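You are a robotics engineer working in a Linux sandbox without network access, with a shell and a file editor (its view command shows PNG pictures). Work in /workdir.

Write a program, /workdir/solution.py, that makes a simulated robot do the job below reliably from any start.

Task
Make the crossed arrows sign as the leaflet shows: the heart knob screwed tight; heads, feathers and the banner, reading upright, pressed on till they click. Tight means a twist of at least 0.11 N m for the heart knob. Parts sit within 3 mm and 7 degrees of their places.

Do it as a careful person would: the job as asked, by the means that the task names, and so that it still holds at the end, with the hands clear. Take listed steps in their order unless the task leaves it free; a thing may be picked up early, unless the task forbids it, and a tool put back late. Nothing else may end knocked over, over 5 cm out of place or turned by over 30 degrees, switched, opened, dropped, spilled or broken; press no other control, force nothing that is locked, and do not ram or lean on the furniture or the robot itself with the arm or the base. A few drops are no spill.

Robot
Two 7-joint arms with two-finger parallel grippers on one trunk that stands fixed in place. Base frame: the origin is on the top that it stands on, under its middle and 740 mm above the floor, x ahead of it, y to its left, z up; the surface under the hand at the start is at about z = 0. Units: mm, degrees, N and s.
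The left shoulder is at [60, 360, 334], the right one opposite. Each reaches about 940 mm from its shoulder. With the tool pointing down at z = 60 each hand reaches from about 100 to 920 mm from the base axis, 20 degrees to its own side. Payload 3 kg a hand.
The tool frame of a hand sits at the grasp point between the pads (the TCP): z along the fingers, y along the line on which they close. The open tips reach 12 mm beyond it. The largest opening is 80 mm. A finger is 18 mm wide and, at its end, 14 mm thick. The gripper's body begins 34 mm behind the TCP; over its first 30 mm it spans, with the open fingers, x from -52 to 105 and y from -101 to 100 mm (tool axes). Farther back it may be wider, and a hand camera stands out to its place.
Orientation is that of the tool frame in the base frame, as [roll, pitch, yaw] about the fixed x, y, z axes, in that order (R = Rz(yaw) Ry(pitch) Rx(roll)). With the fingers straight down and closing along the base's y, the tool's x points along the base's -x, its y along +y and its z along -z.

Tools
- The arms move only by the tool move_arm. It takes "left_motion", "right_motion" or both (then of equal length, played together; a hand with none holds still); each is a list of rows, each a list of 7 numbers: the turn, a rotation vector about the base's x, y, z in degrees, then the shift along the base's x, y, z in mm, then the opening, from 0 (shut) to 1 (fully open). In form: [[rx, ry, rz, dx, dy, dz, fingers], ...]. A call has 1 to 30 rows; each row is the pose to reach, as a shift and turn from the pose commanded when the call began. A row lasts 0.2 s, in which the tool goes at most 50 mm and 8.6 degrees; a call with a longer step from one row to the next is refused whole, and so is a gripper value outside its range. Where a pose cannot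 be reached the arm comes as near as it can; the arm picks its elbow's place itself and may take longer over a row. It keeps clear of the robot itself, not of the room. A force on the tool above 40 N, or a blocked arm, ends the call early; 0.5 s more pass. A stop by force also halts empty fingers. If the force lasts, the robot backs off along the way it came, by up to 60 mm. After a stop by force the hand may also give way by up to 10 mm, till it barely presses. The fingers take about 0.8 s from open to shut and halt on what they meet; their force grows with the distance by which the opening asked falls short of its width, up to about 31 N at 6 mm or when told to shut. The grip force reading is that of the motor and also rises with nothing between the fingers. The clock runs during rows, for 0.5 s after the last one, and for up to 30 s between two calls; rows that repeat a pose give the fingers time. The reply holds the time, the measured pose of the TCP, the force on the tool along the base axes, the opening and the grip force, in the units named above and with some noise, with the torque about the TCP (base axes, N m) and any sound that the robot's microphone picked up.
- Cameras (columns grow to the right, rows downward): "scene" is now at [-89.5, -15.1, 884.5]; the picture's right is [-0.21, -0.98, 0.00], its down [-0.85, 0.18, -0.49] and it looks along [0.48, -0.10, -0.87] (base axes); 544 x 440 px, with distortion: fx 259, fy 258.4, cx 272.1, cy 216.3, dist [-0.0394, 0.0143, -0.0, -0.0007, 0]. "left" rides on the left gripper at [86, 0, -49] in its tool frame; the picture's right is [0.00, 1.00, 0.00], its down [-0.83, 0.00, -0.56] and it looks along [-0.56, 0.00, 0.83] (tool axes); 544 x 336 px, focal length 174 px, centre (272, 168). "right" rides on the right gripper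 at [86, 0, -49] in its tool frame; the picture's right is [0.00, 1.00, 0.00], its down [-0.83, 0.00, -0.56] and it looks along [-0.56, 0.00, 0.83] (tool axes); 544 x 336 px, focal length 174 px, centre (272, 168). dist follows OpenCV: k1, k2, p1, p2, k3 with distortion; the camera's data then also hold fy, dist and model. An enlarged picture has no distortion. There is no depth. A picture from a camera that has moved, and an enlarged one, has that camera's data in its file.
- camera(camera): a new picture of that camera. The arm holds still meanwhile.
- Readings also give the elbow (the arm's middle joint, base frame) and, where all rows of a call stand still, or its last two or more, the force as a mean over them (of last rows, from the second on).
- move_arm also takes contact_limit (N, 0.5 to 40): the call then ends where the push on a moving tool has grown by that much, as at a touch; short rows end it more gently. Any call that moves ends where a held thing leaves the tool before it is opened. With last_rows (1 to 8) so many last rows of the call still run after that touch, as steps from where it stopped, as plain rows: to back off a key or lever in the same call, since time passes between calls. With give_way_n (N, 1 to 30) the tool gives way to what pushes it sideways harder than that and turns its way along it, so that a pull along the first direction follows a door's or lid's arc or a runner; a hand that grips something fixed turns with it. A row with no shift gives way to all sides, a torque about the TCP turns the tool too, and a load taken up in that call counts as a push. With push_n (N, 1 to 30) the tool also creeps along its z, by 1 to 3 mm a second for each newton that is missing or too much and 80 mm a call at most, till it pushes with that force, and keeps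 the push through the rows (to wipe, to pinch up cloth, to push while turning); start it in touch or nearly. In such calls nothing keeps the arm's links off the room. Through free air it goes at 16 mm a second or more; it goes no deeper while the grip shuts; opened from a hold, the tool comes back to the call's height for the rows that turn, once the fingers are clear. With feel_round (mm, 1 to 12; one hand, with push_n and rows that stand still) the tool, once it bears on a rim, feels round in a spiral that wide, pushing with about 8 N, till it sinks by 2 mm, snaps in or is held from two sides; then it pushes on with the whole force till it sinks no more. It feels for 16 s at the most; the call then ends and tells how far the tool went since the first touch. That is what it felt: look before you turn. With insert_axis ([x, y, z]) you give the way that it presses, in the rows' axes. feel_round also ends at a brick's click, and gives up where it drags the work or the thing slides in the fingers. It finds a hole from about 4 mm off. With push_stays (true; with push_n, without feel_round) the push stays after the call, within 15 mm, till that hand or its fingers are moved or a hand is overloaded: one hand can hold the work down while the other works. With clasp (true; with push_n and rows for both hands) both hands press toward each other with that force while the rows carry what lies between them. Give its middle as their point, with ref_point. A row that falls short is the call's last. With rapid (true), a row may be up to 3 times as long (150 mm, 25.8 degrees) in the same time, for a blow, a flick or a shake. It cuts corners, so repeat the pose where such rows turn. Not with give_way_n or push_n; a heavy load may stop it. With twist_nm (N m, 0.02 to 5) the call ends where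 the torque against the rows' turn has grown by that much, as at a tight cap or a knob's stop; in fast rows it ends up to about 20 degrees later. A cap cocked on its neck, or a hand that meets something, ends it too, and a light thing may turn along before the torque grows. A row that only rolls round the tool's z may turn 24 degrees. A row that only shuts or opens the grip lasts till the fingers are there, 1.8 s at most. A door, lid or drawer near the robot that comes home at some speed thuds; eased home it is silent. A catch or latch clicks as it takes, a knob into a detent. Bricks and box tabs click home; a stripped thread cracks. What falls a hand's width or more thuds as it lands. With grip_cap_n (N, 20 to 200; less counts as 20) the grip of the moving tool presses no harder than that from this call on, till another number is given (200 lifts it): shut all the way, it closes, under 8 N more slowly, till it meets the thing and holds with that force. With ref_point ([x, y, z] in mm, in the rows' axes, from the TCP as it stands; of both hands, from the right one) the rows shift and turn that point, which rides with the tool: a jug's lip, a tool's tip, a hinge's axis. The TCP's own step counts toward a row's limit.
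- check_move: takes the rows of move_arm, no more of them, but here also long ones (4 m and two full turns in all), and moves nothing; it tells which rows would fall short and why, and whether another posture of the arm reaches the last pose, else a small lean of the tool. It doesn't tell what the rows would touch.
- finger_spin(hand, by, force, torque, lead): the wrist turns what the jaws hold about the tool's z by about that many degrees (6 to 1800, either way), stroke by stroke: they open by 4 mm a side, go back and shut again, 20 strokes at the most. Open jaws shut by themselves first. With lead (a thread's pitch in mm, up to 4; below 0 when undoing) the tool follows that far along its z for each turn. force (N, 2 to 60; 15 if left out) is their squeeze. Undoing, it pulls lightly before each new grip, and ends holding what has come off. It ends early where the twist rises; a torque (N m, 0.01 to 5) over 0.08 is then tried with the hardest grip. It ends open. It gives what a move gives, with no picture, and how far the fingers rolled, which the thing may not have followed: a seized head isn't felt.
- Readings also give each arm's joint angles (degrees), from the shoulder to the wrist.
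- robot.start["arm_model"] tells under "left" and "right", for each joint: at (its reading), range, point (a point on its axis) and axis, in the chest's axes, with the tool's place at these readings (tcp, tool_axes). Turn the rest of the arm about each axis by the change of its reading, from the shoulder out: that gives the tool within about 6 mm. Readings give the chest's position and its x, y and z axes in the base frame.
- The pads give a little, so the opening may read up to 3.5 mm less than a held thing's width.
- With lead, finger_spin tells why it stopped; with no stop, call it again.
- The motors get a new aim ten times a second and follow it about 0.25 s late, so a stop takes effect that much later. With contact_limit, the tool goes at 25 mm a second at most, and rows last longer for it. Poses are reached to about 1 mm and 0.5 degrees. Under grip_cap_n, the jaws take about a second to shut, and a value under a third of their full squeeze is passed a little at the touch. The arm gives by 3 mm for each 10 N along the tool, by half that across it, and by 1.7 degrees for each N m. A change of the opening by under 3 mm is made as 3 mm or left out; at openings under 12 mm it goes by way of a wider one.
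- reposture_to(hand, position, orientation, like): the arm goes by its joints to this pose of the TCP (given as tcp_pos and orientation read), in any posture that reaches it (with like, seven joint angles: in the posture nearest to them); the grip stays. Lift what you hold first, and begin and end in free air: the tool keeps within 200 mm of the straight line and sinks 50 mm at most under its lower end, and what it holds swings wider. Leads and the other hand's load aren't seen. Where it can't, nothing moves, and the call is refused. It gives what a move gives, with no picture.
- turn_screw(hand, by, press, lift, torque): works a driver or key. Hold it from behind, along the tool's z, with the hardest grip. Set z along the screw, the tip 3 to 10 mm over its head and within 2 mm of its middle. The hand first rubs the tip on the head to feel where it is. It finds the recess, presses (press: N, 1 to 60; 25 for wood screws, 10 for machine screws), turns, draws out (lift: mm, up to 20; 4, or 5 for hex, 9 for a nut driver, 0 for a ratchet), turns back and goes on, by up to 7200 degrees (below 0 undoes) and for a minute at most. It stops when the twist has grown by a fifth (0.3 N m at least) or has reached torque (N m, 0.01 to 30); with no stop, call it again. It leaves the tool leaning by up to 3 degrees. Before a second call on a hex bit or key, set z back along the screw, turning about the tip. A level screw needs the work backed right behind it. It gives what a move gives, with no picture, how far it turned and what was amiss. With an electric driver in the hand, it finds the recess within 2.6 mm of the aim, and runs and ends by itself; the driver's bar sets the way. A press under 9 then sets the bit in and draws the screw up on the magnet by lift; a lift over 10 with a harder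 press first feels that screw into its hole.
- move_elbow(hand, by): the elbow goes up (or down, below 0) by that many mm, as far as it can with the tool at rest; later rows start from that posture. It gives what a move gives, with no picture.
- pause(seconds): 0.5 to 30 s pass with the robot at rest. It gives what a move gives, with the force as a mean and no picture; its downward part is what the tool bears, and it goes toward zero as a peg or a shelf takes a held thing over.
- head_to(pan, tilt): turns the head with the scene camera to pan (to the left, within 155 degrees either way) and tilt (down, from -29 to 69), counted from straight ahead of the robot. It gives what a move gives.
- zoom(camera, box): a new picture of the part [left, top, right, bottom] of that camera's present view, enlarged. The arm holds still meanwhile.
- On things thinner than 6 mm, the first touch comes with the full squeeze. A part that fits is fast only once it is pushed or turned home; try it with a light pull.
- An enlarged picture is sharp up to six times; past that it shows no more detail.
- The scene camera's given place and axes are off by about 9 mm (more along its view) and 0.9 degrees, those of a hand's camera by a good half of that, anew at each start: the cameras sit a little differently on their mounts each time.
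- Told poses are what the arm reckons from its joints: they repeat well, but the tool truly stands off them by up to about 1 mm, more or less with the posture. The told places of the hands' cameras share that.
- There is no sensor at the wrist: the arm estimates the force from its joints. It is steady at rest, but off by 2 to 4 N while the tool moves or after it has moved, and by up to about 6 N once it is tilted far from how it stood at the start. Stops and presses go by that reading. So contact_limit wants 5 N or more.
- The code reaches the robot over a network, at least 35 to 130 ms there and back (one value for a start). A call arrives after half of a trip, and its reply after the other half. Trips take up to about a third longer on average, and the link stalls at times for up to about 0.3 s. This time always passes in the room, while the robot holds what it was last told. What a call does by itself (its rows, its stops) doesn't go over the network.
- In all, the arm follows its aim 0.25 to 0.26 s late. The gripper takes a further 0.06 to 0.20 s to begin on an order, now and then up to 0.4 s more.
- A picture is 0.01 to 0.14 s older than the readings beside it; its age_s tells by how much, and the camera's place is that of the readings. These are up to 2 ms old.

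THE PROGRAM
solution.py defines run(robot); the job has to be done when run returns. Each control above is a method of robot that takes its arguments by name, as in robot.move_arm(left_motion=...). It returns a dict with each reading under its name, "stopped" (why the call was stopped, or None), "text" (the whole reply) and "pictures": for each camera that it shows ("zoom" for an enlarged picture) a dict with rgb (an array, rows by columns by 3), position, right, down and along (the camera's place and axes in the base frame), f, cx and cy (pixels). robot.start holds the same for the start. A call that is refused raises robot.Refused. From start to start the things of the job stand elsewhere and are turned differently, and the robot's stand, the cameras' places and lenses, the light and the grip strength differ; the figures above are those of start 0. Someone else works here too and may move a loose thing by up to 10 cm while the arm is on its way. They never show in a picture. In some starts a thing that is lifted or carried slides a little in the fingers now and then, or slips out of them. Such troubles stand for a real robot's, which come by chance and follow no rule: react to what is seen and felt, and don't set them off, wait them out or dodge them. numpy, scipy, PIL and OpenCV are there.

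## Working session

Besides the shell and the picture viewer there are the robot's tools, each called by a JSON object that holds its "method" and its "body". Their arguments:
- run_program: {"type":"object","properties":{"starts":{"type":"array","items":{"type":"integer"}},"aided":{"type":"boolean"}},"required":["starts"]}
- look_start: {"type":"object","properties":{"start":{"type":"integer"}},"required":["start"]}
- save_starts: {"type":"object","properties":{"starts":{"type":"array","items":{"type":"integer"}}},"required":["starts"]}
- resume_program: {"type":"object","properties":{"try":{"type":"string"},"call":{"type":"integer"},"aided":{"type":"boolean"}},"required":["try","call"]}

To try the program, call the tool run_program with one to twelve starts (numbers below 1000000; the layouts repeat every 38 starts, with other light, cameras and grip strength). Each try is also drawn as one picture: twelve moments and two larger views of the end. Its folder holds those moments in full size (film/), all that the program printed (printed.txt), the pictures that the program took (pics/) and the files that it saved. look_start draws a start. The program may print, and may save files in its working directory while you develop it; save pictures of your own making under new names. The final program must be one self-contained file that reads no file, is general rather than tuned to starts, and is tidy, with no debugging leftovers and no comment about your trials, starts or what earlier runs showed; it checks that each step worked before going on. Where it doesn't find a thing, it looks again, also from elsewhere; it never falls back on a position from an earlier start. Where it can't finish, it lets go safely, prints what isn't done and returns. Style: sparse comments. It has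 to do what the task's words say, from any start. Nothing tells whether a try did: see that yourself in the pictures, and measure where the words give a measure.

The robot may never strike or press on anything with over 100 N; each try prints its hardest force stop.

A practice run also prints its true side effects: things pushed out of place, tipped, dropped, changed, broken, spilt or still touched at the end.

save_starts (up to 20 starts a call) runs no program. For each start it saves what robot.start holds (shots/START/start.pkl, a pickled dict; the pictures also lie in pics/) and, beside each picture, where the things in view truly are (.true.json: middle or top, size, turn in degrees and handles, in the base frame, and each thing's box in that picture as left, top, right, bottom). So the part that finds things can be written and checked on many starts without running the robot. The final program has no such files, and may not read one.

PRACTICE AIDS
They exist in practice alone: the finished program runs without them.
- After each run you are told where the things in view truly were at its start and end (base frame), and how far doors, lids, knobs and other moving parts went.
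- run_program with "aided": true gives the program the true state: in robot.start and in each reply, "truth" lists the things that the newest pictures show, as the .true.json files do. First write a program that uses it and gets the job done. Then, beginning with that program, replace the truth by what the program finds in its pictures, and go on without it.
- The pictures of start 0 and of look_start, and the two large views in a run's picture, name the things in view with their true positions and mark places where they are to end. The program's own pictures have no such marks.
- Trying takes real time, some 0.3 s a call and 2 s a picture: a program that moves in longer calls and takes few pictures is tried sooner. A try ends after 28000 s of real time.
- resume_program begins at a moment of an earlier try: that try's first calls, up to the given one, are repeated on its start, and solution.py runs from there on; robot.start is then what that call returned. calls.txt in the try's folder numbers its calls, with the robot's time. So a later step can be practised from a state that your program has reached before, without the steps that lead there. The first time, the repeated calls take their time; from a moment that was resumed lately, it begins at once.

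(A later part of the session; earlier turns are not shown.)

```bash
cd /workdir; wc -l dev/src/*.py; cat dev/src/f_drive.py
```

```text
   117 dev/src/a_geom.py
   142 dev/src/b_shapes.py
   148 dev/src/c_fit.py
   123 dev/src/d_find.py
   183 dev/src/e_arm.py
   387 dev/src/f_drive.py
   351 dev/src/g_look.py
   787 dev/src/h_job.py
  2238 total


GIVE = 0.3  # mm for each newton along the tool


def strides(a, b, laden=False):
    """The largest change of a joint between each posture of a and each of b.

    The last joint counts little unless it swings a long load or far round; so do the first and third where they
    cancel out.
    """
    a, b = a[:, None], np.atleast_2d(b)
    change = np.abs(a - b)
    shoulder, net = change[..., [0, 2]].max(2), np.abs(a[..., 0] + a[..., 2] - b[:, 0] - b[:, 2])
    shoulder = net.clip(shoulder * np.minimum(1, 0.2 + (np.abs(a[..., 1]) + np.abs(b[:, 1])) / 15), shoulder)
    wrist = change[..., 6] * np.where(laden | (change[..., 6] > 180), 0.7, 0.125)
    return np.max([shoulder, wrist, change[..., [1, 3, 4, 5]].max(2)], 0)


def between(A, B, share):
    T = A @ twist(untwist(inv(A) @ B) * share)
    T[:3, 3] = A[:3, 3] + share * (B[:3, 3] - A[:3, 3])
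    return T


class Arm:
    """Moves one arm and takes its pictures. pose is where the hand is, aim where it was last told to be."""

    def __init__(self, robot, side, room, home):
        self.robot, self.side, self.home, self.other = robot, side, home, None
        self.chain = Chain(side, robot.start, room)
        self.base = self.chain.shoulder[:2]
        self.mount, self.calibrated, self.handicap = np.eye(4), False, 2.0
        self.opening, self.clicks = 80.0, 0
        self.dice, self.refused = np.random.default_rng(0), np.zeros((0, 7))
        self.read(robot.start)
        self.aim, self.parked, self.table, self.lens = self.pose, self.joints, None, None

    def read(self, reply):
        self.pose = frame(*reply[self.side + '_tcp_pos'], *reply[self.side + '_orientation'][::-1])
        self.joints = np.array(reply[self.side + '_joint angles'], float)
        self.force = np.array(reply[self.side + '_wrist_force'], float)
        self.moment = np.array(reply[self.side + '_moment'], float)
        self.width = reply[self.side + '_width']

    def call(self, name, aim, **arguments):
        """Makes a call that is meant to end at aim; returns why it was stopped, if it was."""
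        reply = getattr(self.robot, name)(**arguments)
        self.read(reply)
        self.other.read(reply)
        self.clicks += any(sound in str(reply.get('heard')) for sound in ('snap', 'click'))
        aim, given = at_height(aim, self.pose[2, 3]), GIVE * self.force[2] * (self.force[2] > 6)
        self.aim = raised(aim if max(apart(aim, self.pose)) < 1.3 else self.pose, -given)
        return reply['stopped']

    # Postures.

    def obstacle(self):
        """The other arm, which stays parked while this one works."""
        return np.vstack([self.other.chain.balls(self.other.parked)[0], self.other.chain.foot])

    def postures(self, T, near=None, stride=45):
        joints = self.chain.solve(T, min(9, stride / 5))
        joints = joints[(np.abs(joints[:, None] - self.refused).max(2) > 6).all(1)]
        if near is not None:
            joints = joints[(strides(joints, near, self.chain.laden) < stride).any(1)]
        cost = self.chain.strain(joints, self.obstacle()) if len(joints) else np.zeros(0)
        return joints[cost < np.inf], cost[cost < np.inf]

    def thread(self, poses, start=None, stride=42):
        """The easiest run of postures through the poses, and its cost; infinite if there is none."""
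        layers, before, total = [], start, np.zeros(1)
        for T in poses:
            joints, strain = self.postures(T, before, stride)
            if not len(joints):
                return np.inf, None
            step = np.zeros((len(joints), 1)) if before is None else strides(joints, before, self.chain.laden) / stride
            sums = np.where(step < 1, total + step ** 2, np.inf)
            layers.append((joints, sums.argmin(1)))
            before, total = joints, sums.min(1) + strain
        run, index = [], total.argmin()
        for joints, parents in layers[::-1]:
            run.insert(0, joints[index])
            index = parents[index]
        return total.min() / len(poses), run

    def ease(self, *poses):
        return self.thread(poses)[0]

    def above(self, T, dz):
        """The pose dz higher. Close to either arm's base it also lies further out, where the hand has room."""
        outward = min(T[:2, 3] - self.base, T[:2, 3] - self.other.base, key=norm)
        shift = max(0, 215 - norm(outward)) * np.clip((T[2, 3] + dz - 40) / 55, 0, 1)
        return frame(*unit(outward) * shift, dz) @ T

    def ascent(self, T, dz):
        return [self.above(T, step) for step in (28, 52) if step < dz - 10] + [self.above(T, dz)]

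    def course(self, lift, last, start=None):
        """The easiest postures through the poses of lift, a level arc round the arm's base, and the last poses."""
        A, B = lift[-1], last[0]
        ends = np.array([A[:2, 3], B[:2, 3]]) - self.base
        radii, bearings = norm(ends, axis=1), np.degrees(np.arctan2(ends[:, 1], ends[:, 0]))
        turn, best, t = heading(B @ inv(A)), (np.inf, None), np.linspace(0, 1, 201)
        spins = turn, turn - np.copysign(360, turn)
        for delay, middle, spin in itertools.product((0, 0.3), (radii.mean(), 320, 420), spins):
            if delay and best[1]:
                break
            radius = np.interp(t, (0, 0.35, 0.65, 1), (radii[0], middle, middle, radii[1]))
            places = self.base + radius[:, None] * arc(0, 0, 1, *bearings, len(t))
            yaws = np.interp(t, (delay, 1 - delay), (0, spin))
            steps = np.cumsum(norm(np.diff(places, axis=0), axis=1) / 40 + np.abs(np.diff(yaws)) / 20) // 1
            way = [frame(*places[k] - A[:2, 3]) @ about(at_height(A, max(A[2, 3], B[2, 3])), A[:2, 3], yaws[k])
                   for k in np.flatnonzero(np.diff(steps)) + 1]
            cost, run = self.thread([*lift, *way, *last], start)
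            best = min(best, (cost + len(way) / 35, run), key=first)
            if best[0] < 2:
                break
        return best

    # Straight moves of the tool.

    def rows(self, poses):
        turns = Rotation.from_matrix([T[:3, :3] @ self.aim[:3, :3].T for T in poses]).as_rotvec(degrees=True)
        for before, turn in zip(turns, turns[1:]):
            turn[:] = min(turn, turn - 360 * unit(turn), key=lambda option: norm(option - before))
        shifts = [T[:3, 3] - self.aim[:3, 3] for T in poses]
        return {self.side + '_motion': np.c_[turns, shifts, np.full(len(poses), self.opening / 80)].tolist()}

    def steps(self, way, speed, spin):
        """Cuts a way into calls, each a list of poses that starts and ends gently."""
        way = [self.aim, *way]
        marks = np.cumsum([0] + [max(mm / speed, degrees / spin, 1e-6) for mm, degrees in map(apart, way, way[1:])])
        cuts, calls = np.linspace(0, marks[-1], int(marks[-1] // 20) + 2), []
        for a, b in zip(cuts, cuts[1:]):
            pace = np.r_[0.5, np.ones(int(b - a)), 0.5] if b - a > 1 else np.ones(1)
            index = np.interp(a + (b - a) * np.cumsum(pace) / pace.sum(), marks, np.arange(len(way)))
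            calls.append([between(way[int(i)], way[int(i) + 1], i % 1) for i in index.clip(0, len(way) - 1 - 1e-9)])
        return calls

    def can_follow(self, *way):
        """Whether the arm can be left to pick its own postures along the way."""
        try:
            return self.joints[3] < 163 and 'would fall short' not in self.robot.check_move(**self.rows(way))['text']
        except self.robot.Refused:
            return False

    def glide(self, *way, speed=30.0, **options):
        """Follows straight lines through the poses, speed mm to a row; returns why it was stopped, if it was."""
        if self.can_follow(*way):
            stops = (self.call('move_arm', poses[-1], **self.rows(poses), **options)
                     for poses in self.steps(way, speed, 7))
            stopped = next(filter(None, stops), None)
            if "robot's body" not in str(stopped) and (stopped or max(apart(self.aim, way[-1])) < 3.5):
                return stopped
            way = way[-1:]
        return self.inch(way, min(3 * speed, 20), options.get('contact_limit', np.inf))

    def inch(self, way, size, contact_limit=np.inf):
        poses, force = sum(self.steps(way, size, size / 2), []), self.force[2]
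        return self.follow(poses, 6 + 0.7 * size, lambda: self.force[2] - force > contact_limit)

    def follow(self, poses, stride, enough=bool, push=0.0):
        """Passes through the poses by short joint moves, in postures that the arm would not pick itself."""
        poses = list(poses)
        for _ in range(8):
            runs = (self.thread(poses, self.joints, stride * slack)[1] for slack in (1, 1.5, 2.2))
            try:
                for like in next(filter(None, runs), ()):
                    T = at_height(poses[0], self.pose[2, 3] - GIVE * push) if push else poses[0]
                    stopped = self.reposture(T, like)
                    if stopped or enough():
                        return stopped or 'touch'
                    poses.pop(0)
            except Blocked:
                continue
            break
        if poses:
            raise Trouble(f'the {self.side} arm cannot move that way')

    def go(self, *way, speed=30.0):
        """A move through free air that has to arrive."""
        stopped = self.glide(*way, speed=speed)
        if not stopped and max(apart(self.pose, way[-1])) > 1.3:
            stopped = self.glide(way[-1], speed=speed)
        if stopped or max(apart(self.pose, way[-1])) > 2:
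            raise Trouble(f'the {self.side} hand did not arrive ({stopped or "out of reach"})')

    def rise(self, height, speed=30.0):
        """Lifts the hand; where the arm can't go straight up, it also moves outward or leans on the way."""
        start = self.aim
        outward = unit(np.r_[start[:2, 3] - self.base, 0])

        def way(mm, degrees):
            swerve = np.r_[outward * mm @ start[:3, :3], np.cross((0, 0, degrees), outward) @ start[:3, :3]]
            return [T @ twist(swerve * min(1, (T - start)[2, 3] / 50))
                    for T in self.ascent(start, height - start[2, 3])]

        if start[2, 3] < height - 5:
            ways = [way(*swerve) for swerve in ((0, 0), (35, 0), (0, -10), (0, 10), (70, 0), (0, -20), (0, 20))]
            found = next((way for way in ways if self.thread(way, self.joints, 30)[1]), None)
            if found or self.can_follow(*ways[0]):
                self.go(*found or ways[0], speed=speed)
            else:
                self.wriggle(height)

    def wriggle(self, height):
        """Works the hand upward out of a tight spot by small joint moves."""
        for _ in range(15):
            joints = (self.joints + self.dice.normal(0, 3, (800, 7))).clip(self.chain.low + 1, self.chain.high - 1)
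            shift = self.chain.frames(joints)[:, 7, :3, 3] - self.pose[:3, 3]
            room = np.min(self.chain.clearances(joints, self.obstacle()), 0)
            gain = shift[:, 2].clip(max=22) - 0.6 * norm(shift[:, :2], axis=1) + 1.5 * room.clip(max=15)
            try:
                self.swing(joints[gain.argmax()], 0)
            except Blocked:
                continue
            print('   wriggled', xyz(self.pose), room[gain.argmax()])  # DEBUG
            if self.pose[2, 3] > height - 5:
                return
        raise Trouble(f'the {self.side} hand cannot rise')

    def lower(self, goal, speed=1.0):
        """Creeps to the pose; returns how far above it the hand met something."""
        if self.glide(goal, speed=speed, contact_limit=8) and self.force[2] < 6:
            self.glide(goal, speed=speed, contact_limit=8)
        return self.pose[2, 3] - goal[2, 3]

    def push(self, force, seconds=2.0):
        """Bears down with this force; by small steps and only till a click where the arm has to be led."""
        if self.can_follow(raised(self.aim, -GIVE * force)):
            return self.call('move_arm', self.aim, **self.rows([self.aim] * int(5 * seconds)), push_n=force)
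        clicks, poses = self.clicks, [raised(self.aim, -depth) for depth in np.arange(1.5, GIVE * force + 6, 1.5)]
        return self.follow(poses, 4, lambda: self.clicks > clicks or self.force[2] > force - 3)

    def unload(self):
        """Eases off a push, so that the hand stays where it is when it lets go."""
        for _ in range(2):
            if self.force[2] > 6:
                self.glide(at_height(self.aim, self.pose[2, 3]), speed=2)

    def grip(self, opening):
        self.opening = float(np.clip(opening, 0, 80))
        self.call('move_arm', self.aim, **self.rows([self.aim] * 2))

    # Moves by the joints.

    def reposture(self, T, like):
        angles = Rotation.from_matrix(T[:3, :3]).as_euler('xyz', degrees=True).tolist()
        try:
            return self.call('reposture_to', T, hand=self.side, position=T[:3, 3].tolist(), orientation=angles,
                             like=like.tolist())
        except self.robot.Refused:
            return self.shun(like)

    def shun(self, posture):
        self.refused = np.vstack([self.refused[-60:], posture])
        raise Blocked(f'the {self.side} arm cannot take that posture')

    def route(self, goal, margin):
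        """Postures to pass through so that straight joint moves stay clear; None if none are found."""
        start, other = self.joints, self.obstacle()
        least = np.minimum((margin, 15, 115), np.min(self.chain.clearances(np.array([start, goal]), other), 1) - 2)

        def clear(a, b):
            joints = np.linspace(a, b, int(np.abs(b - a).max() / 4) + 3)
            return (self.chain.frames(joints)[:, 7, 2, 3].min() > 88
                    and (np.min(self.chain.clearances(joints, other), 1) > least).all())

        if clear(start, goal):
            return [goal]
        for scatter, count in itertools.product((15, 30, 50), (1, 2)):
            middles = np.linspace(start, goal, count + 2)[1:-1]
            vias = (middles + self.dice.normal(0, scatter, (60, 1, 7))).clip(self.chain.low + 5, self.chain.high - 5)
            for via in sorted(vias, key=lambda via: norm(via - middles)):
                if all(map(clear, [start, *via], [*via, goal])):
                    return [*via, goal]
        return None

    def swing(self, goal, depth=3):
        """A straight joint move, in pieces along which the tool strays little."""
        path = self.chain.frames(np.linspace(self.joints, goal, 11))[:, 7]
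        ends = path[[0, -1], :3, 3]
        stray = norm(path[:, :3, 3] - np.linspace(*ends, 11), axis=1).max()
        if depth and (stray > 150 or path[:, 2, 3].min() < ends[:, 2].min() - 35):
            self.swing((self.joints + goal) / 2, depth - 1)
            return self.swing(goal, depth - 1)
        stopped = self.reposture(path[-1], goal)
        if stopped:
            raise Trouble(f'the {self.side} arm was stopped ({stopped})')

    def travel(self, goal, like=None):
        """Takes the hand to a pose in free air by its joints, in an easy posture."""
        self.rise(100)
        joints, cost = self.postures(goal)
        cost += norm(joints - self.joints, axis=1) / 200 if like is None else norm(joints - like, axis=1) / 5
        for margin in (10, 20, 35, 10, 20):
            if not np.isfinite(cost).any():
                break
            choice = joints[cost.argmin()]
            cost[norm(joints - choice, axis=1) < 1.2 * margin] = np.inf
            try:
                for posture in self.route(choice, margin) or ():
                    self.swing(posture)
            except Blocked:
                continue
            if max(apart(self.pose, goal)) < 5:
                return
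        raise Trouble(f'the {self.side} arm found no way')

    def carry(self, *last):
        """Takes the load, low and level, to the first pose, in a posture that suits the others. False if it can't."""
        mm, degrees = apart(self.pose, last[0])
        if mm < 40 and degrees < 20 and self.can_follow(*last):
            self.go(last[0])
            return True
        for _ in range(6):
            run = self.course([self.pose], last, self.joints)[1]
            if run is None:
                break
            run = run[1:len(run) - len(last) + 1]
            try:
                while run:
                    count = next((n for n in range(min(len(run), 6), 1, -1) if self.keeps_level(run[n - 1])), 1)
                    self.swing_level(run[count - 1])
                    run = run[count:]
                return True
            except Blocked:
                continue
        return False

    def hoist(self, *last):
        """Like carry, but higher up and by any way that is clear."""
        high = self.above(last[0], 55)
        run = self.thread([high, *last])[1]
        if run:
            self.rise(high[2, 3])
            self.travel(high, run[0])
            self.go(last[0])
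        return bool(run)

    def keeps_level(self, goal):
        joints = np.linspace(self.joints, goal, 15)
        path = self.chain.frames(joints)[:, 7]
        sag = path[:, 2, 3] - path[[0, -1], 2, 3].min()
        clear = np.min(self.chain.clearances(joints, self.obstacle())) > 8
        return clear and -3 < sag.min() and sag.max() < 20 and np.ptp(path[:, 2, 2]) < 0.002

    def swing_level(self, goal, depth=3):
        if depth and np.abs(goal - self.joints).max() > 13 and not self.keeps_level(goal):
            middle = (self.joints + goal) / 2
            A, M, B = self.chain.frames([self.joints, middle, goal])[:, 7]
            T = between(A, B, 0.5)
            joints = self.chain.solve(about(T, T[:2, 3], heading(M @ inv(T))), 1.5)
            joints = joints[np.abs(joints - middle).max(1) < 0.3 * np.abs(goal - self.joints).max()]
            if len(joints):
                self.swing_level(joints[norm(joints - middle, axis=1).argmin()], depth - 1)
                return self.swing_level(goal, depth - 1)
        room = self.chain.clearances(np.linspace(self.joints, goal, 9), self.obstacle())[1]
        return self.swing(goal) if room.min() > min(0, room[0] - 2) else self.shun(goal)

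    def park(self):
        if max(apart(self.pose, self.home)) > 10:
            self.travel(self.home)
        self.parked = self.joints

    def picture(self, points=None):
        """The hand camera's whole picture, or the enlarged part of it that holds these points."""
        hand = (self.pose, self.width)
        if points is None:
            self.lens = View(self.robot.camera(camera=self.side)['pictures'][self.side], self.table, self.mount, hand)
            self.lens_offset, self.table = inv(self.pose) @ self.lens.told, self.lens.table
            if self.calibrated:
                self.chain.room.update(self.lens)
            return self.lens
        self.lens.told = self.pose @ self.lens_offset
        self.lens.place(self.mount)
        return View(enlarged(self.robot, self.side, self.lens, points), self.table, self.mount, hand)


def enlarged(robot, camera, whole, points):
    pixels = whole.project(np.asarray(points, float)).clip(0, whole.size)
    low, high = pixels.min(0), pixels.max(0)
    half = whole.size / 2 * np.clip(((high - low + 8) / whole.size).max(), 1 / 6, 1)
    middle = ((low + high) / 2).clip(half, whole.size - half)
    corners = np.r_[np.floor(middle - half), np.ceil(middle + half)].clip(0, np.tile(whole.size, 2))
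    return robot.zoom(camera=camera, box=[int(c) for c in corners])['pictures']['zoom']
```

```bash
cd /workdir; sed -n 1,420p dev/src/h_job.py
```

```text
# ---------------------------------------------------------------- the job

CARRY, HOVER, LOOK, ON_STUD, HOME = 66.0, 47.0, 90.0, 34.5, 32.0
TIGHT = 0.27  # N m: well over the 0.11 asked, as the reading is noisy
UNDERSIDE = [*itertools.product((-20, 20), range(-100, 101, 25), [-35]),
             *itertools.product((-52, 80, 95, 111), (-14, 14), [-49]),
             *itertools.product([-52], (-25, 25), (-90, -130, -170, -210))]


def fingertips(grip, near, far):
    """Points under the fingers, between these distances from the part's sides, in the part's frame."""
    side = lattice((-9, grip.width / 2 + near), (9, grip.width / 2 + far), 3).reshape(-1, 3)
    return apply(flat(grip.pose), np.vstack([side, -side]))


def alike(a, b):
    """Whether two grips put the fingertips in the same places."""
    return norm(a.pose[:3, 3] - b.pose[:3, 3]) < 5 and abs(a.pose[:3, 1] @ b.pose[:3, 1]) > 0.95


def covers(shape, margin, points):
    within = (points[..., :2] > shape.low - margin) & (points[..., :2] < shape.high + margin)
    return within.all(-1) & (norm(points[..., :2], axis=-1) < shape.radius + margin)


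def footprint(shape, margin):
    points = lattice(shape.low - margin + 1, shape.high + margin, 6)
    return points[covers(shape, margin, points)]


class Job(Bench):
    def __init__(self, robot):
        super().__init__(robot)
        self.knob = next(part for part in self.parts if part.shape is KNOB)
        self.held, self.facing, self.twists = None, None, [0.0]

    # Planning.

    def seating(self, part, grip_pose, goal):
        """The hand's poses from above a part's seat down to it; for the knob, on into its first quarter turn."""
        T = goal @ grip_pose
        turns = (-30, -60, -90) if part.shape is KNOB else ()
        return [raised(T, CARRY - goal[2, 3]), T, *[about(T, goal[:3, 3], angle) for angle in turns]]

    def seat_costs(self, part, goal):
        return {(arm, i): self.sign.doubts[part, arm, i] + arm.ease(*self.seating(part, grip.pose, goal))
                if not part.fallen else 0.0
                for arm in self.arms for i, grip in enumerate(part.grips) if grip.mounts}

    def cramped(self, T):
        """Whether a tilted hand hangs low over something."""
        low = apply(T, UNDERSIDE)
        over_sign = norm(low[:, :2] - self.sign.pose[:2, 3], axis=1) < 135
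        return ((low[:, 2] < 28) & ~self.room.bare(low) | (low[:, 2] < 45) & over_sign).any()

    def fitted(self, part, pose, grip):
        """The grip, set so high that the fingertips clear what the part lies on; None if they can't."""
        if not pose[2, 3]:
            return grip
        tips = apply(levelled(pose), fingertips(grip, 2, 20))
        floor = [apply(pose, (*grip.pose[:2, 3], 0))[2]]
        for other in (self.sign, *self.parts):
            if other is not part and other.pose is not None:
                tops = other.shape.height_at(apply(inv(other.pose), tips))
                floor.extend(tops[tops > 0] + other.pose[2, 3])
        lift = max(0, max(floor) + 2 + tip_depth(0) - grip.pose[2, 3] - floor[0])
        if grip.tilt or grip.way or lift > (5 if part.shape.height < 12 else 9):
            return None
        return grip._replace(pose=raised(grip.pose, lift + floor[0] - pose[2, 3]), mounts=False)

    def grasps(self, part, pose, extra, count=6):
        """The few easiest ways to take a part from this pose; extra gives what each costs afterwards."""
        candidates, options = [], []
        for (arm, i), cost in extra.items():
            grip = self.fitted(part, pose, part.grips[i])
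            if grip is None or cost == np.inf:
                continue
            T = levelled(pose) @ grip.pose
            way = [pose @ step for step in grip.way] or [T]
            if any(map(self.cramped, way)):
                continue
            if pose is part.pose:
                cost += part.doubts[arm, i] + part.doubts[arm] + part.doubts[arm, 'way'] + 8 * part.doubts[i]
                cost += min(1.0, max(apart(arm.pose, arm.above(T, LOOK))) / 100)
                cost += 0 if pose[2, 3] else 6 * (1 - self.room.bare(apply(pose, fingertips(grip, 8, 20))).mean())
            cost += arm.handicap + abs(grip.tilt) / 15 + norm(grip.pose[:2, 3]) / 40 + 0.5 * (not grip.mounts)
            candidates.append((cost, arm, i, way))
        for cost, arm, i, way in sorted(candidates, key=first):
            if len(options) == count and cost > options[-1][0]:
                break
            cost += arm.ease(*way[::-1], *arm.ascent(way[0], LOOK))
            options = sorted(options + [(cost, arm, i)] * bool(cost < np.inf), key=first)[:count]
        return options

    def any_grasps(self, part, pose, count):
        lifting = [i for i, grip in enumerate(part.grips) if not grip.way]
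        return self.grasps(part, pose, dict.fromkeys(itertools.product(self.arms, lifting), 0.0), count)

    def haul(self, part, pose, arm, i, spot=None):
        """The posture from which to take a part, and whether it can then be kept level up to the spot or its seat."""
        grip = self.fitted(part, pose, part.grips[i])
        T = levelled(pose) @ grip.pose
        if part.fallen and spot is None:
            way = [pose @ step for step in grip.way]
            run = arm.thread([*arm.ascent(T, LOOK)[::-1], *way, *arm.ascent(way[-1], LOOK)], None, 30)[1]
            return run and run[0], bool(run)
        lift = [arm.above(T, LOOK), arm.above(T, 45), T, *arm.ascent(T, CARRY - pose[2, 3])]
        if spot is None:
            last = self.seating(part, grip.pose, part.goal())
        else:
            last = [raised(spot @ grip.pose, CARRY), spot @ grip.pose]
        arm.chain.load(part.shape, inv(grip.pose))
        level = arm.course(lift, last)[1]
        run = level or arm.thread(lift)[1]
        arm.chain.load()
        return run and run[0], bool(level)

    def spots(self, part, arm, grip, start, seats=None):
        """Bare places near start to lay a part down; with seats, only those from which it can be mounted with ease."""
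        points, misses = np.vstack([footprint(part.shape, 22), fingertips(grip, 15, 27)]), 0
        places = lattice((120, -760), (480, 340), 40).reshape(-1, 3)
        poses = [(norm(place[:2] - start[:2, 3]) + abs(turn), frame(*place, heading(start) + turn))
                 for place in places if self.room.bare(place) for turn in (0, 45, -45, 90, -90)]
        for _, pose in sorted(poses, key=first):
            T = pose @ grip.pose
            if not self.room.bare(apply(pose, points)).all() or self.cramped(T) or arm.ease(raised(T, CARRY), T) > 4:
                continue
            grasps = self.grasps(part, pose, seats) if seats else []
            onward = [way for cost, *way in grasps if cost < min(seats.values()) + 4.5]
            if not seats or onward and (misses > 25 or any(self.haul(part, pose, *way)[1] for way in onward[:2])):
                yield pose
            elif onward and not part.fallen:
                misses += 1

    def plan(self, part, seats):
        """Which arm and grip take the part, in which posture, and where it is laid down first if need be."""
        ways = [(np.inf, None)]

        def consider(cost, arm, i, spot):
            like, level = self.haul(part, part.pose, arm, i, spot)
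            if like is not None:
                ways.append((cost + 12 * (not level), (arm, i, like, spot)))
                ways.sort(key=first)

        for cost, arm, i in [] if part.pose[2, 3] else self.grasps(part, part.pose, seats):
            if cost < ways[0][0]:
                consider(cost, arm, i, None)
        detour = min(seats.values()) + 6 + 4 * part.relays
        for cost, arm, i in self.any_grasps(part, part.pose, 4) if detour < ways[0][0] else []:
            if cost + detour < ways[0][0]:
                for spot in itertools.islice(self.spots(part, arm, part.grips[i], part.pose, seats), 5):
                    consider(cost + detour, arm, i, spot)
                    if ways[0][0] <= cost + detour:
                        break
        return ways[0][1]

    def easing(self, part):
        """By how much to turn the sign so that a part's seat is easy to reach; mostly not at all."""
        waiting = [other for other in self.parts if not other.placed and other is not part]

        def cost(other, angle):
            return min(self.seat_costs(other, about(other.goal(), self.sign.pose[:2, 3], angle)).values())

        def total(angle):
            bother = (0.7 + abs(angle) / 300 + self.sign.doubts[part]) * bool(angle)
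            return cost(part, angle) + bother + 0.25 * sum(min(cost(other, angle), 2) for other in waiting)

        return 0 if cost(part, 0) < 1.4 else min(sorted(range(-180, 180, 30), key=abs), key=total)

    def nudges(self, part):
        """Pushes with the shut fingertips that bring a part to where it can be gripped; the best first."""
        tips = np.array(list(itertools.product((-9, 9), (-14, 0, 14), (12, 6, 0, -6))))
        options, best = [], np.inf
        for length, bearing in itertools.product((30, 60, 100), range(0, 360, 30)):
            along = frame(*part.pose[:2, 3], 0, bearing)
            shifts = [along @ frame(length * share) @ inv(along) for share in (0.33, 0.67, 1)]
            swept = np.vstack([apply(shift @ part.pose, footprint(part.shape, 6)) for shift in shifts])
            if best < length / 30 + 4 or self.crowded(part, swept).mean() > 0.02:
                continue
            body, ways = apply(inv(along) @ part.pose, part.shape.surface(2)), []
            for arm, yaw, tilt in itertools.product(self.arms, range(0, 360, 45), (0, -27, 20, 48)):
                hand = tool(0, 0, 2.5 + tip_depth(tilt), yaw, tilt)
                low = apply(hand, tips)
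                low = low[low[:, 2] < part.shape.height + 3]
                rear = body[np.abs(body[:, 1]) < np.abs(low[:, 1]).max() + 3, 0].min()
                start = along @ frame(rear - low[:, 0].max() - 4)
                way = [start @ hand, *[shift @ start @ hand for shift in shifts]]
                if not self.crowded(part, apply(start, low)).any() and not any(map(self.cramped, way)):
                    cost = arm.ease(*arm.ascent(way[0], LOOK)[::-1], *way) + arm.handicap + abs(tilt) / 15
                    ways.append((cost + part.doubts[arm, bearing] + length / 30, arm, bearing, way))
            cost, *way = min(ways, key=first, default=(np.inf,))
            for after, _, _ in self.any_grasps(part, shifts[-1] @ part.pose, 1) if cost < best else []:
                print('   option', length, bearing, way[0].side, round(cost, 1), round(after, 1))  # DEBUG
                options.append((cost + after, *way))
                best = min(best, cost + after)
        return sorted(options, key=first)

    def crowded(self, part, points):
        """Which of the points have something other than this part on them."""
        return ~self.room.bare(points) & ~covers(part.shape, 12, apply(inv(part.pose), points))

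    # Handling.

    def approach(self, arm, T, *onward):
        """Takes the hand to where it looks down on the pose T, in a posture that suits T and the poses after it."""
        run = arm.thread([*arm.ascent(T, LOOK)[::-1], T, *onward], None, 30)[1]
        self.use(arm).travel(arm.above(T, LOOK), run and run[0])

    def nudge(self, part):
        """Slides a part over the table to where the hand can take it."""
        part.doubts['nudges'] += 1
        for _, arm, bearing, way in self.nudges(part)[:1]:
            if not arm.calibrated:
                return self.calibrate(arm)
            part.doubts[arm, bearing] += 3
            before = part.pose
            self.approach(arm, *way)
            if not self.observe(arm, part):
                return self.search(part)
            if max(apart(before, part.pose)) > 3:
                return None
            arm.grip(0)
            arm.go(*arm.ascent(way[0], LOOK)[1::-1])
            if arm.lower(way[0], 1.5) < 2:
                part.seen_closely = False
                arm.glide(*way[1:], speed=4, contact_limit=8)
                part.pose = frame(*(arm.pose - way[0])[:2, 3]) @ part.pose
                print('   slid', part.name, xyz(part.pose), arm.force)  # DEBUG
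                arm.go(between(arm.aim, way[0], 4 / max(4, apart(arm.aim, way[0])[0])), speed=4)
            arm.rise(LOOK + 14)
            return self.observe(arm, part)
        for arm in self.tour(part):
            self.observe(arm, part)
        raise Trouble(f'the {part.name} is out of reach')

    def take(self, arm, part, i):
        grip = self.fitted(part, part.pose, part.grips[i])
        part.doubts[arm, i] += 3
        part.doubts[arm] += 1
        if grip is None:
            raise Trouble(f'the fingers have no room beside the {part.name}')
        arm.grip(grip.width + 10)
        arm.go(*arm.ascent(levelled(part.pose) @ grip.pose, LOOK)[1::-1])
        view = arm.picture(apply(part.pose, part.shape.corners * 1.2))
        if not self.refine(part, [view]) or not self.reads_right(part, view):
            part.seen_closely = False
            raise Trouble(f'the {part.name} does not lie as was thought')
        T = levelled(part.pose) @ grip.pose
        arm.go(raised(T, 24))
        if arm.lower(T, 1.5) > 2:
            part.doubts.update(j for j, other in enumerate(part.grips) if alike(other, part.grips[i]))
            raise Trouble(f'something is in the way beside the {part.name}')
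        self.clasp(arm, part, grip)
        print('   grip', part.name, arm.side, i, arm.width, xyz(inv(T) @ arm.pose), arm.force, arm.joints.round())  # DEBUG

    def reads_right(self, part, view):
        """Whether the banner's words lie as expected. Notes it if they are hidden underneath."""
        if part.shape is not BANNER:
            return True
        words, was_down = lettering(part.pose, view), part.face_down
        part.face_down = part.dropped and abs(words) < 0.25
        print('   words', round(words, 2))  # DEBUG
        return part.face_down == was_down and (was_down or words > 0)

    def lift(self):
        arm, part, grip = self.held
        if not part.pose[2, 3]:
            self.room.note(apply(part.pose, lattice(part.shape.low, part.shape.high, 2)), True)
        arm.chain.load(part.shape, self.in_hand)
        arm.go(*arm.ascent(levelled(part.pose) @ grip.pose, CARRY - part.pose[2, 3]), speed=12)
        part.doubts.clear()

    def right(self):
        """Turns the held part back the way it belongs."""
        arm, part, grip = self.held
        arm.glide(*[part.pose @ step for step in grip.way[1:]], speed=4, contact_limit=15)
        print('   rolled', xyz(arm.pose), arm.force, arm.width)  # DEBUG
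        self.let_go()
        part.shape, part.face_down = part.upright, False

    def clasp(self, arm, part, grip):
        arm.grip(0)
        self.held, self.in_hand = (arm, part, grip), inv(grip.pose)
        self.check_grip()

    def check_grip(self):
        arm, part, grip = self.held
        if abs(arm.width + 1 - grip.width) > (3.5 if grip.mounts else 8):
            raise Trouble(f'the {part.name} is not held as it should be')

    def weigh_up(self, views):
        """Measures how the held part lies in the hand."""
        arm, part, grip = self.held
        self.check_grip()
        roll = 0.7 if part is self.knob else 0.1
        for spread, reach in (((2, 1, 1, roll, 2, 1), 3.0), ((8, 2, 4, 4 * roll, 10, 3), 8.0)):
            T, score = fit(part.shape, arm.pose @ self.in_hand, views, spread, self.cover(part), reach)
            print('      held', xyz(grip.pose @ inv(arm.pose) @ T), round(score, 2))  # DEBUG
            mm, degrees = apart(T @ grip.pose, arm.pose)
            if score > 0.55 and mm < 12 and degrees < 12:
                self.in_hand = inv(arm.pose) @ T
                return
        raise Trouble(f'the {part.name} has slid too far in the fingers')

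    def let_go(self, clearance=10):
        """Opens the hand where it is and lifts it clear."""
        arm, part, grip = self.held
        part.pose, part.seen_closely, self.held = arm.pose @ self.in_hand, False, None
        if not part.placed:
            part.pose = flat(part.pose)
        arm.chain.load()
        self.attempt(arm.unload)
        arm.grip(max(arm.width, grip.width) + clearance)
        arm.go(raised(arm.aim, 22), speed=6)
        arm.rise(arm.pose[2, 3] + LOOK - 22)

    def vacant(self, spot):
        """Checks by eye that a spot under the held part is still bare."""
        arm, part, _ = self.held
        before = self.room.table.copy()
        view, points = arm.picture(), apply(spot, footprint(part.shape, 5))
        seen = points[~view.hidden(points, [(part.shape, raised(arm.pose @ self.in_hand, dz)) for dz in (-4, 0, 4)])]
        taken = seen[~self.room.bare(seen)]
        self.room.table |= before
        if len(taken) > 0.15 * len(points):
            self.room.note(taken, False)
        return len(taken) <= 0.15 * len(points)

    def lay(self, spots):
        """Lays the held part on the first of these spots that it can get to, carried level if that can be done."""
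        arm, part, _ = self.held
        for carry, options in zip((arm.carry, arm.hoist), itertools.tee(spots)):
            for spot in options:
                T = spot @ inv(self.in_hand)
                free = self.room.bare(apply(spot, footprint(part.shape, 5))).mean() > 0.85
                if free and carry(raised(T, CARRY), T) and self.vacant(spot):
                    arm.go(raised(T, 30))
                    arm.lower(raised(T, -0.3))
                    return self.let_go()
        raise Trouble(f'there is no room to lay down the {part.name}')

    # Mounting.

    def line_up(self):
        """Brings the held part exactly over its seat, going by pictures that show both."""
        arm, part, _ = self.held
        for _ in range(4):
            way = self.seating(part, inv(self.in_hand), part.goal())
            if not (arm.carry(*way) or arm.hoist(*way)):
                raise Trouble(f'the {arm.side} arm cannot bring the {part.name} to its seat')
            self.check_grip()
            if self.refine(self.sign, [arm.picture()], reach=6.0, load=[(part.shape, arm.pose @ self.in_hand)]):
                break
            arm.rise(210)
            if not self.observe(arm, self.sign):
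                self.sign.seen_closely = False
                raise Trouble('the sign is no longer there')
        views, seen = [arm.lens], False
        for attempt in range(5):
            near = part.shape.corners[np.abs(part.shape.corners[:, 0]) < 50]
            seat = apply(part.goal(), np.c_[box(-50, 50, -25, 25), np.zeros(4)])
            views = [arm.picture()] * bool(attempt) + views[:not attempt]
            views.append(arm.picture([*seat, *apply(arm.pose @ self.in_hand, near)]))
            self.weigh_up(views)
            load = [(part.shape, arm.pose @ self.in_hand)]
            seen |= self.refine(self.sign, views, (2, 2, 0.5, 0.1, 0.1, 1), 3.0, load)
            seen |= part.host.placed and self.refine(part.host, views, (0.7, 0.7, 0.3, 0.1, 0.1, 0.7), 1.5, load)
            if not seen:
                raise Trouble(f'the seat of the {part.name} is not to be seen')
            goal = flat(part.goal(), HOVER)
            T = goal @ inv(self.in_hand)
            print('    off', xyz(inv(goal) @ arm.pose @ self.in_hand))  # DEBUG
            if max(apart(arm.pose, T)) < 1.8:
                return at_height(goal, self.height(part)) @ inv(self.in_hand)
            arm.go(T, speed=8)
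        raise Trouble(f'the {part.name} could not be lined up')

    def height(self, part):
        return part.seat[2, 3] + (self.height(part.host) if part.host.host else 0)

    def insert(self, arm, part, T, radius):
        """Lowers the held part into its seat, and tries round about where it lands on something. True once it is on."""
        limit, height = 6 if part.shape in (HEAD, FEATHER, BANNER) else 2.5, HOVER - self.height(part)
        ring = arc(0, 0, radius * (0.6 if part.shape in SHAFTS else 1), n=int(4.5 * radius))
        for x, y in [(0, 0), *ring]:
            arm.go(frame(x, y, height) @ T, speed=4)
            short = arm.lower(frame(x, y, -0.5) @ T)
            print('    short', round(short, 2), arm.force, xyz(inv(T) @ arm.pose), arm.joints[3])  # DEBUG
            if short < limit:
                return True
            arm.unload()
            height = min(short + 5, HOVER - self.height(part))
            arm.go(at_height(arm.aim, T[2, 3] + height), speed=4)
        return False

    def attach(self):
        arm, part, _ = self.held
        clicks = arm.clicks
        for radius in (1.2, 2.1, 1.2):
            T = self.line_up()
            if self.insert(arm, part, T, radius):
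                break
            arm.go(raised(T, CARRY - self.height(part)), speed=8)
        else:
            raise Trouble(f'the {part.name} does not go on')
        part.pose, part.placed = arm.pose @ self.in_hand, True
        if part.shape is KNOB:
            return self.screw(part)
        if arm.clicks == clicks:
            arm.push(8 if part.shape in SHAFTS else 30)
        print('    push', arm.force, xyz(inv(T) @ arm.pose))  # DEBUG
        part.done = arm.clicks > clicks and part.shape not in SHAFTS
        if part.dropped and not part.done and part.shape in (HEAD, FEATHER):
            part.placed, part.face_down = False, True
            arm.unload()
            arm.go(raised(T, HOVER - self.height(part)), speed=3)
            raise Trouble(f'the {part.name} does not click, so it has landed face down')
        self.let_go()
```

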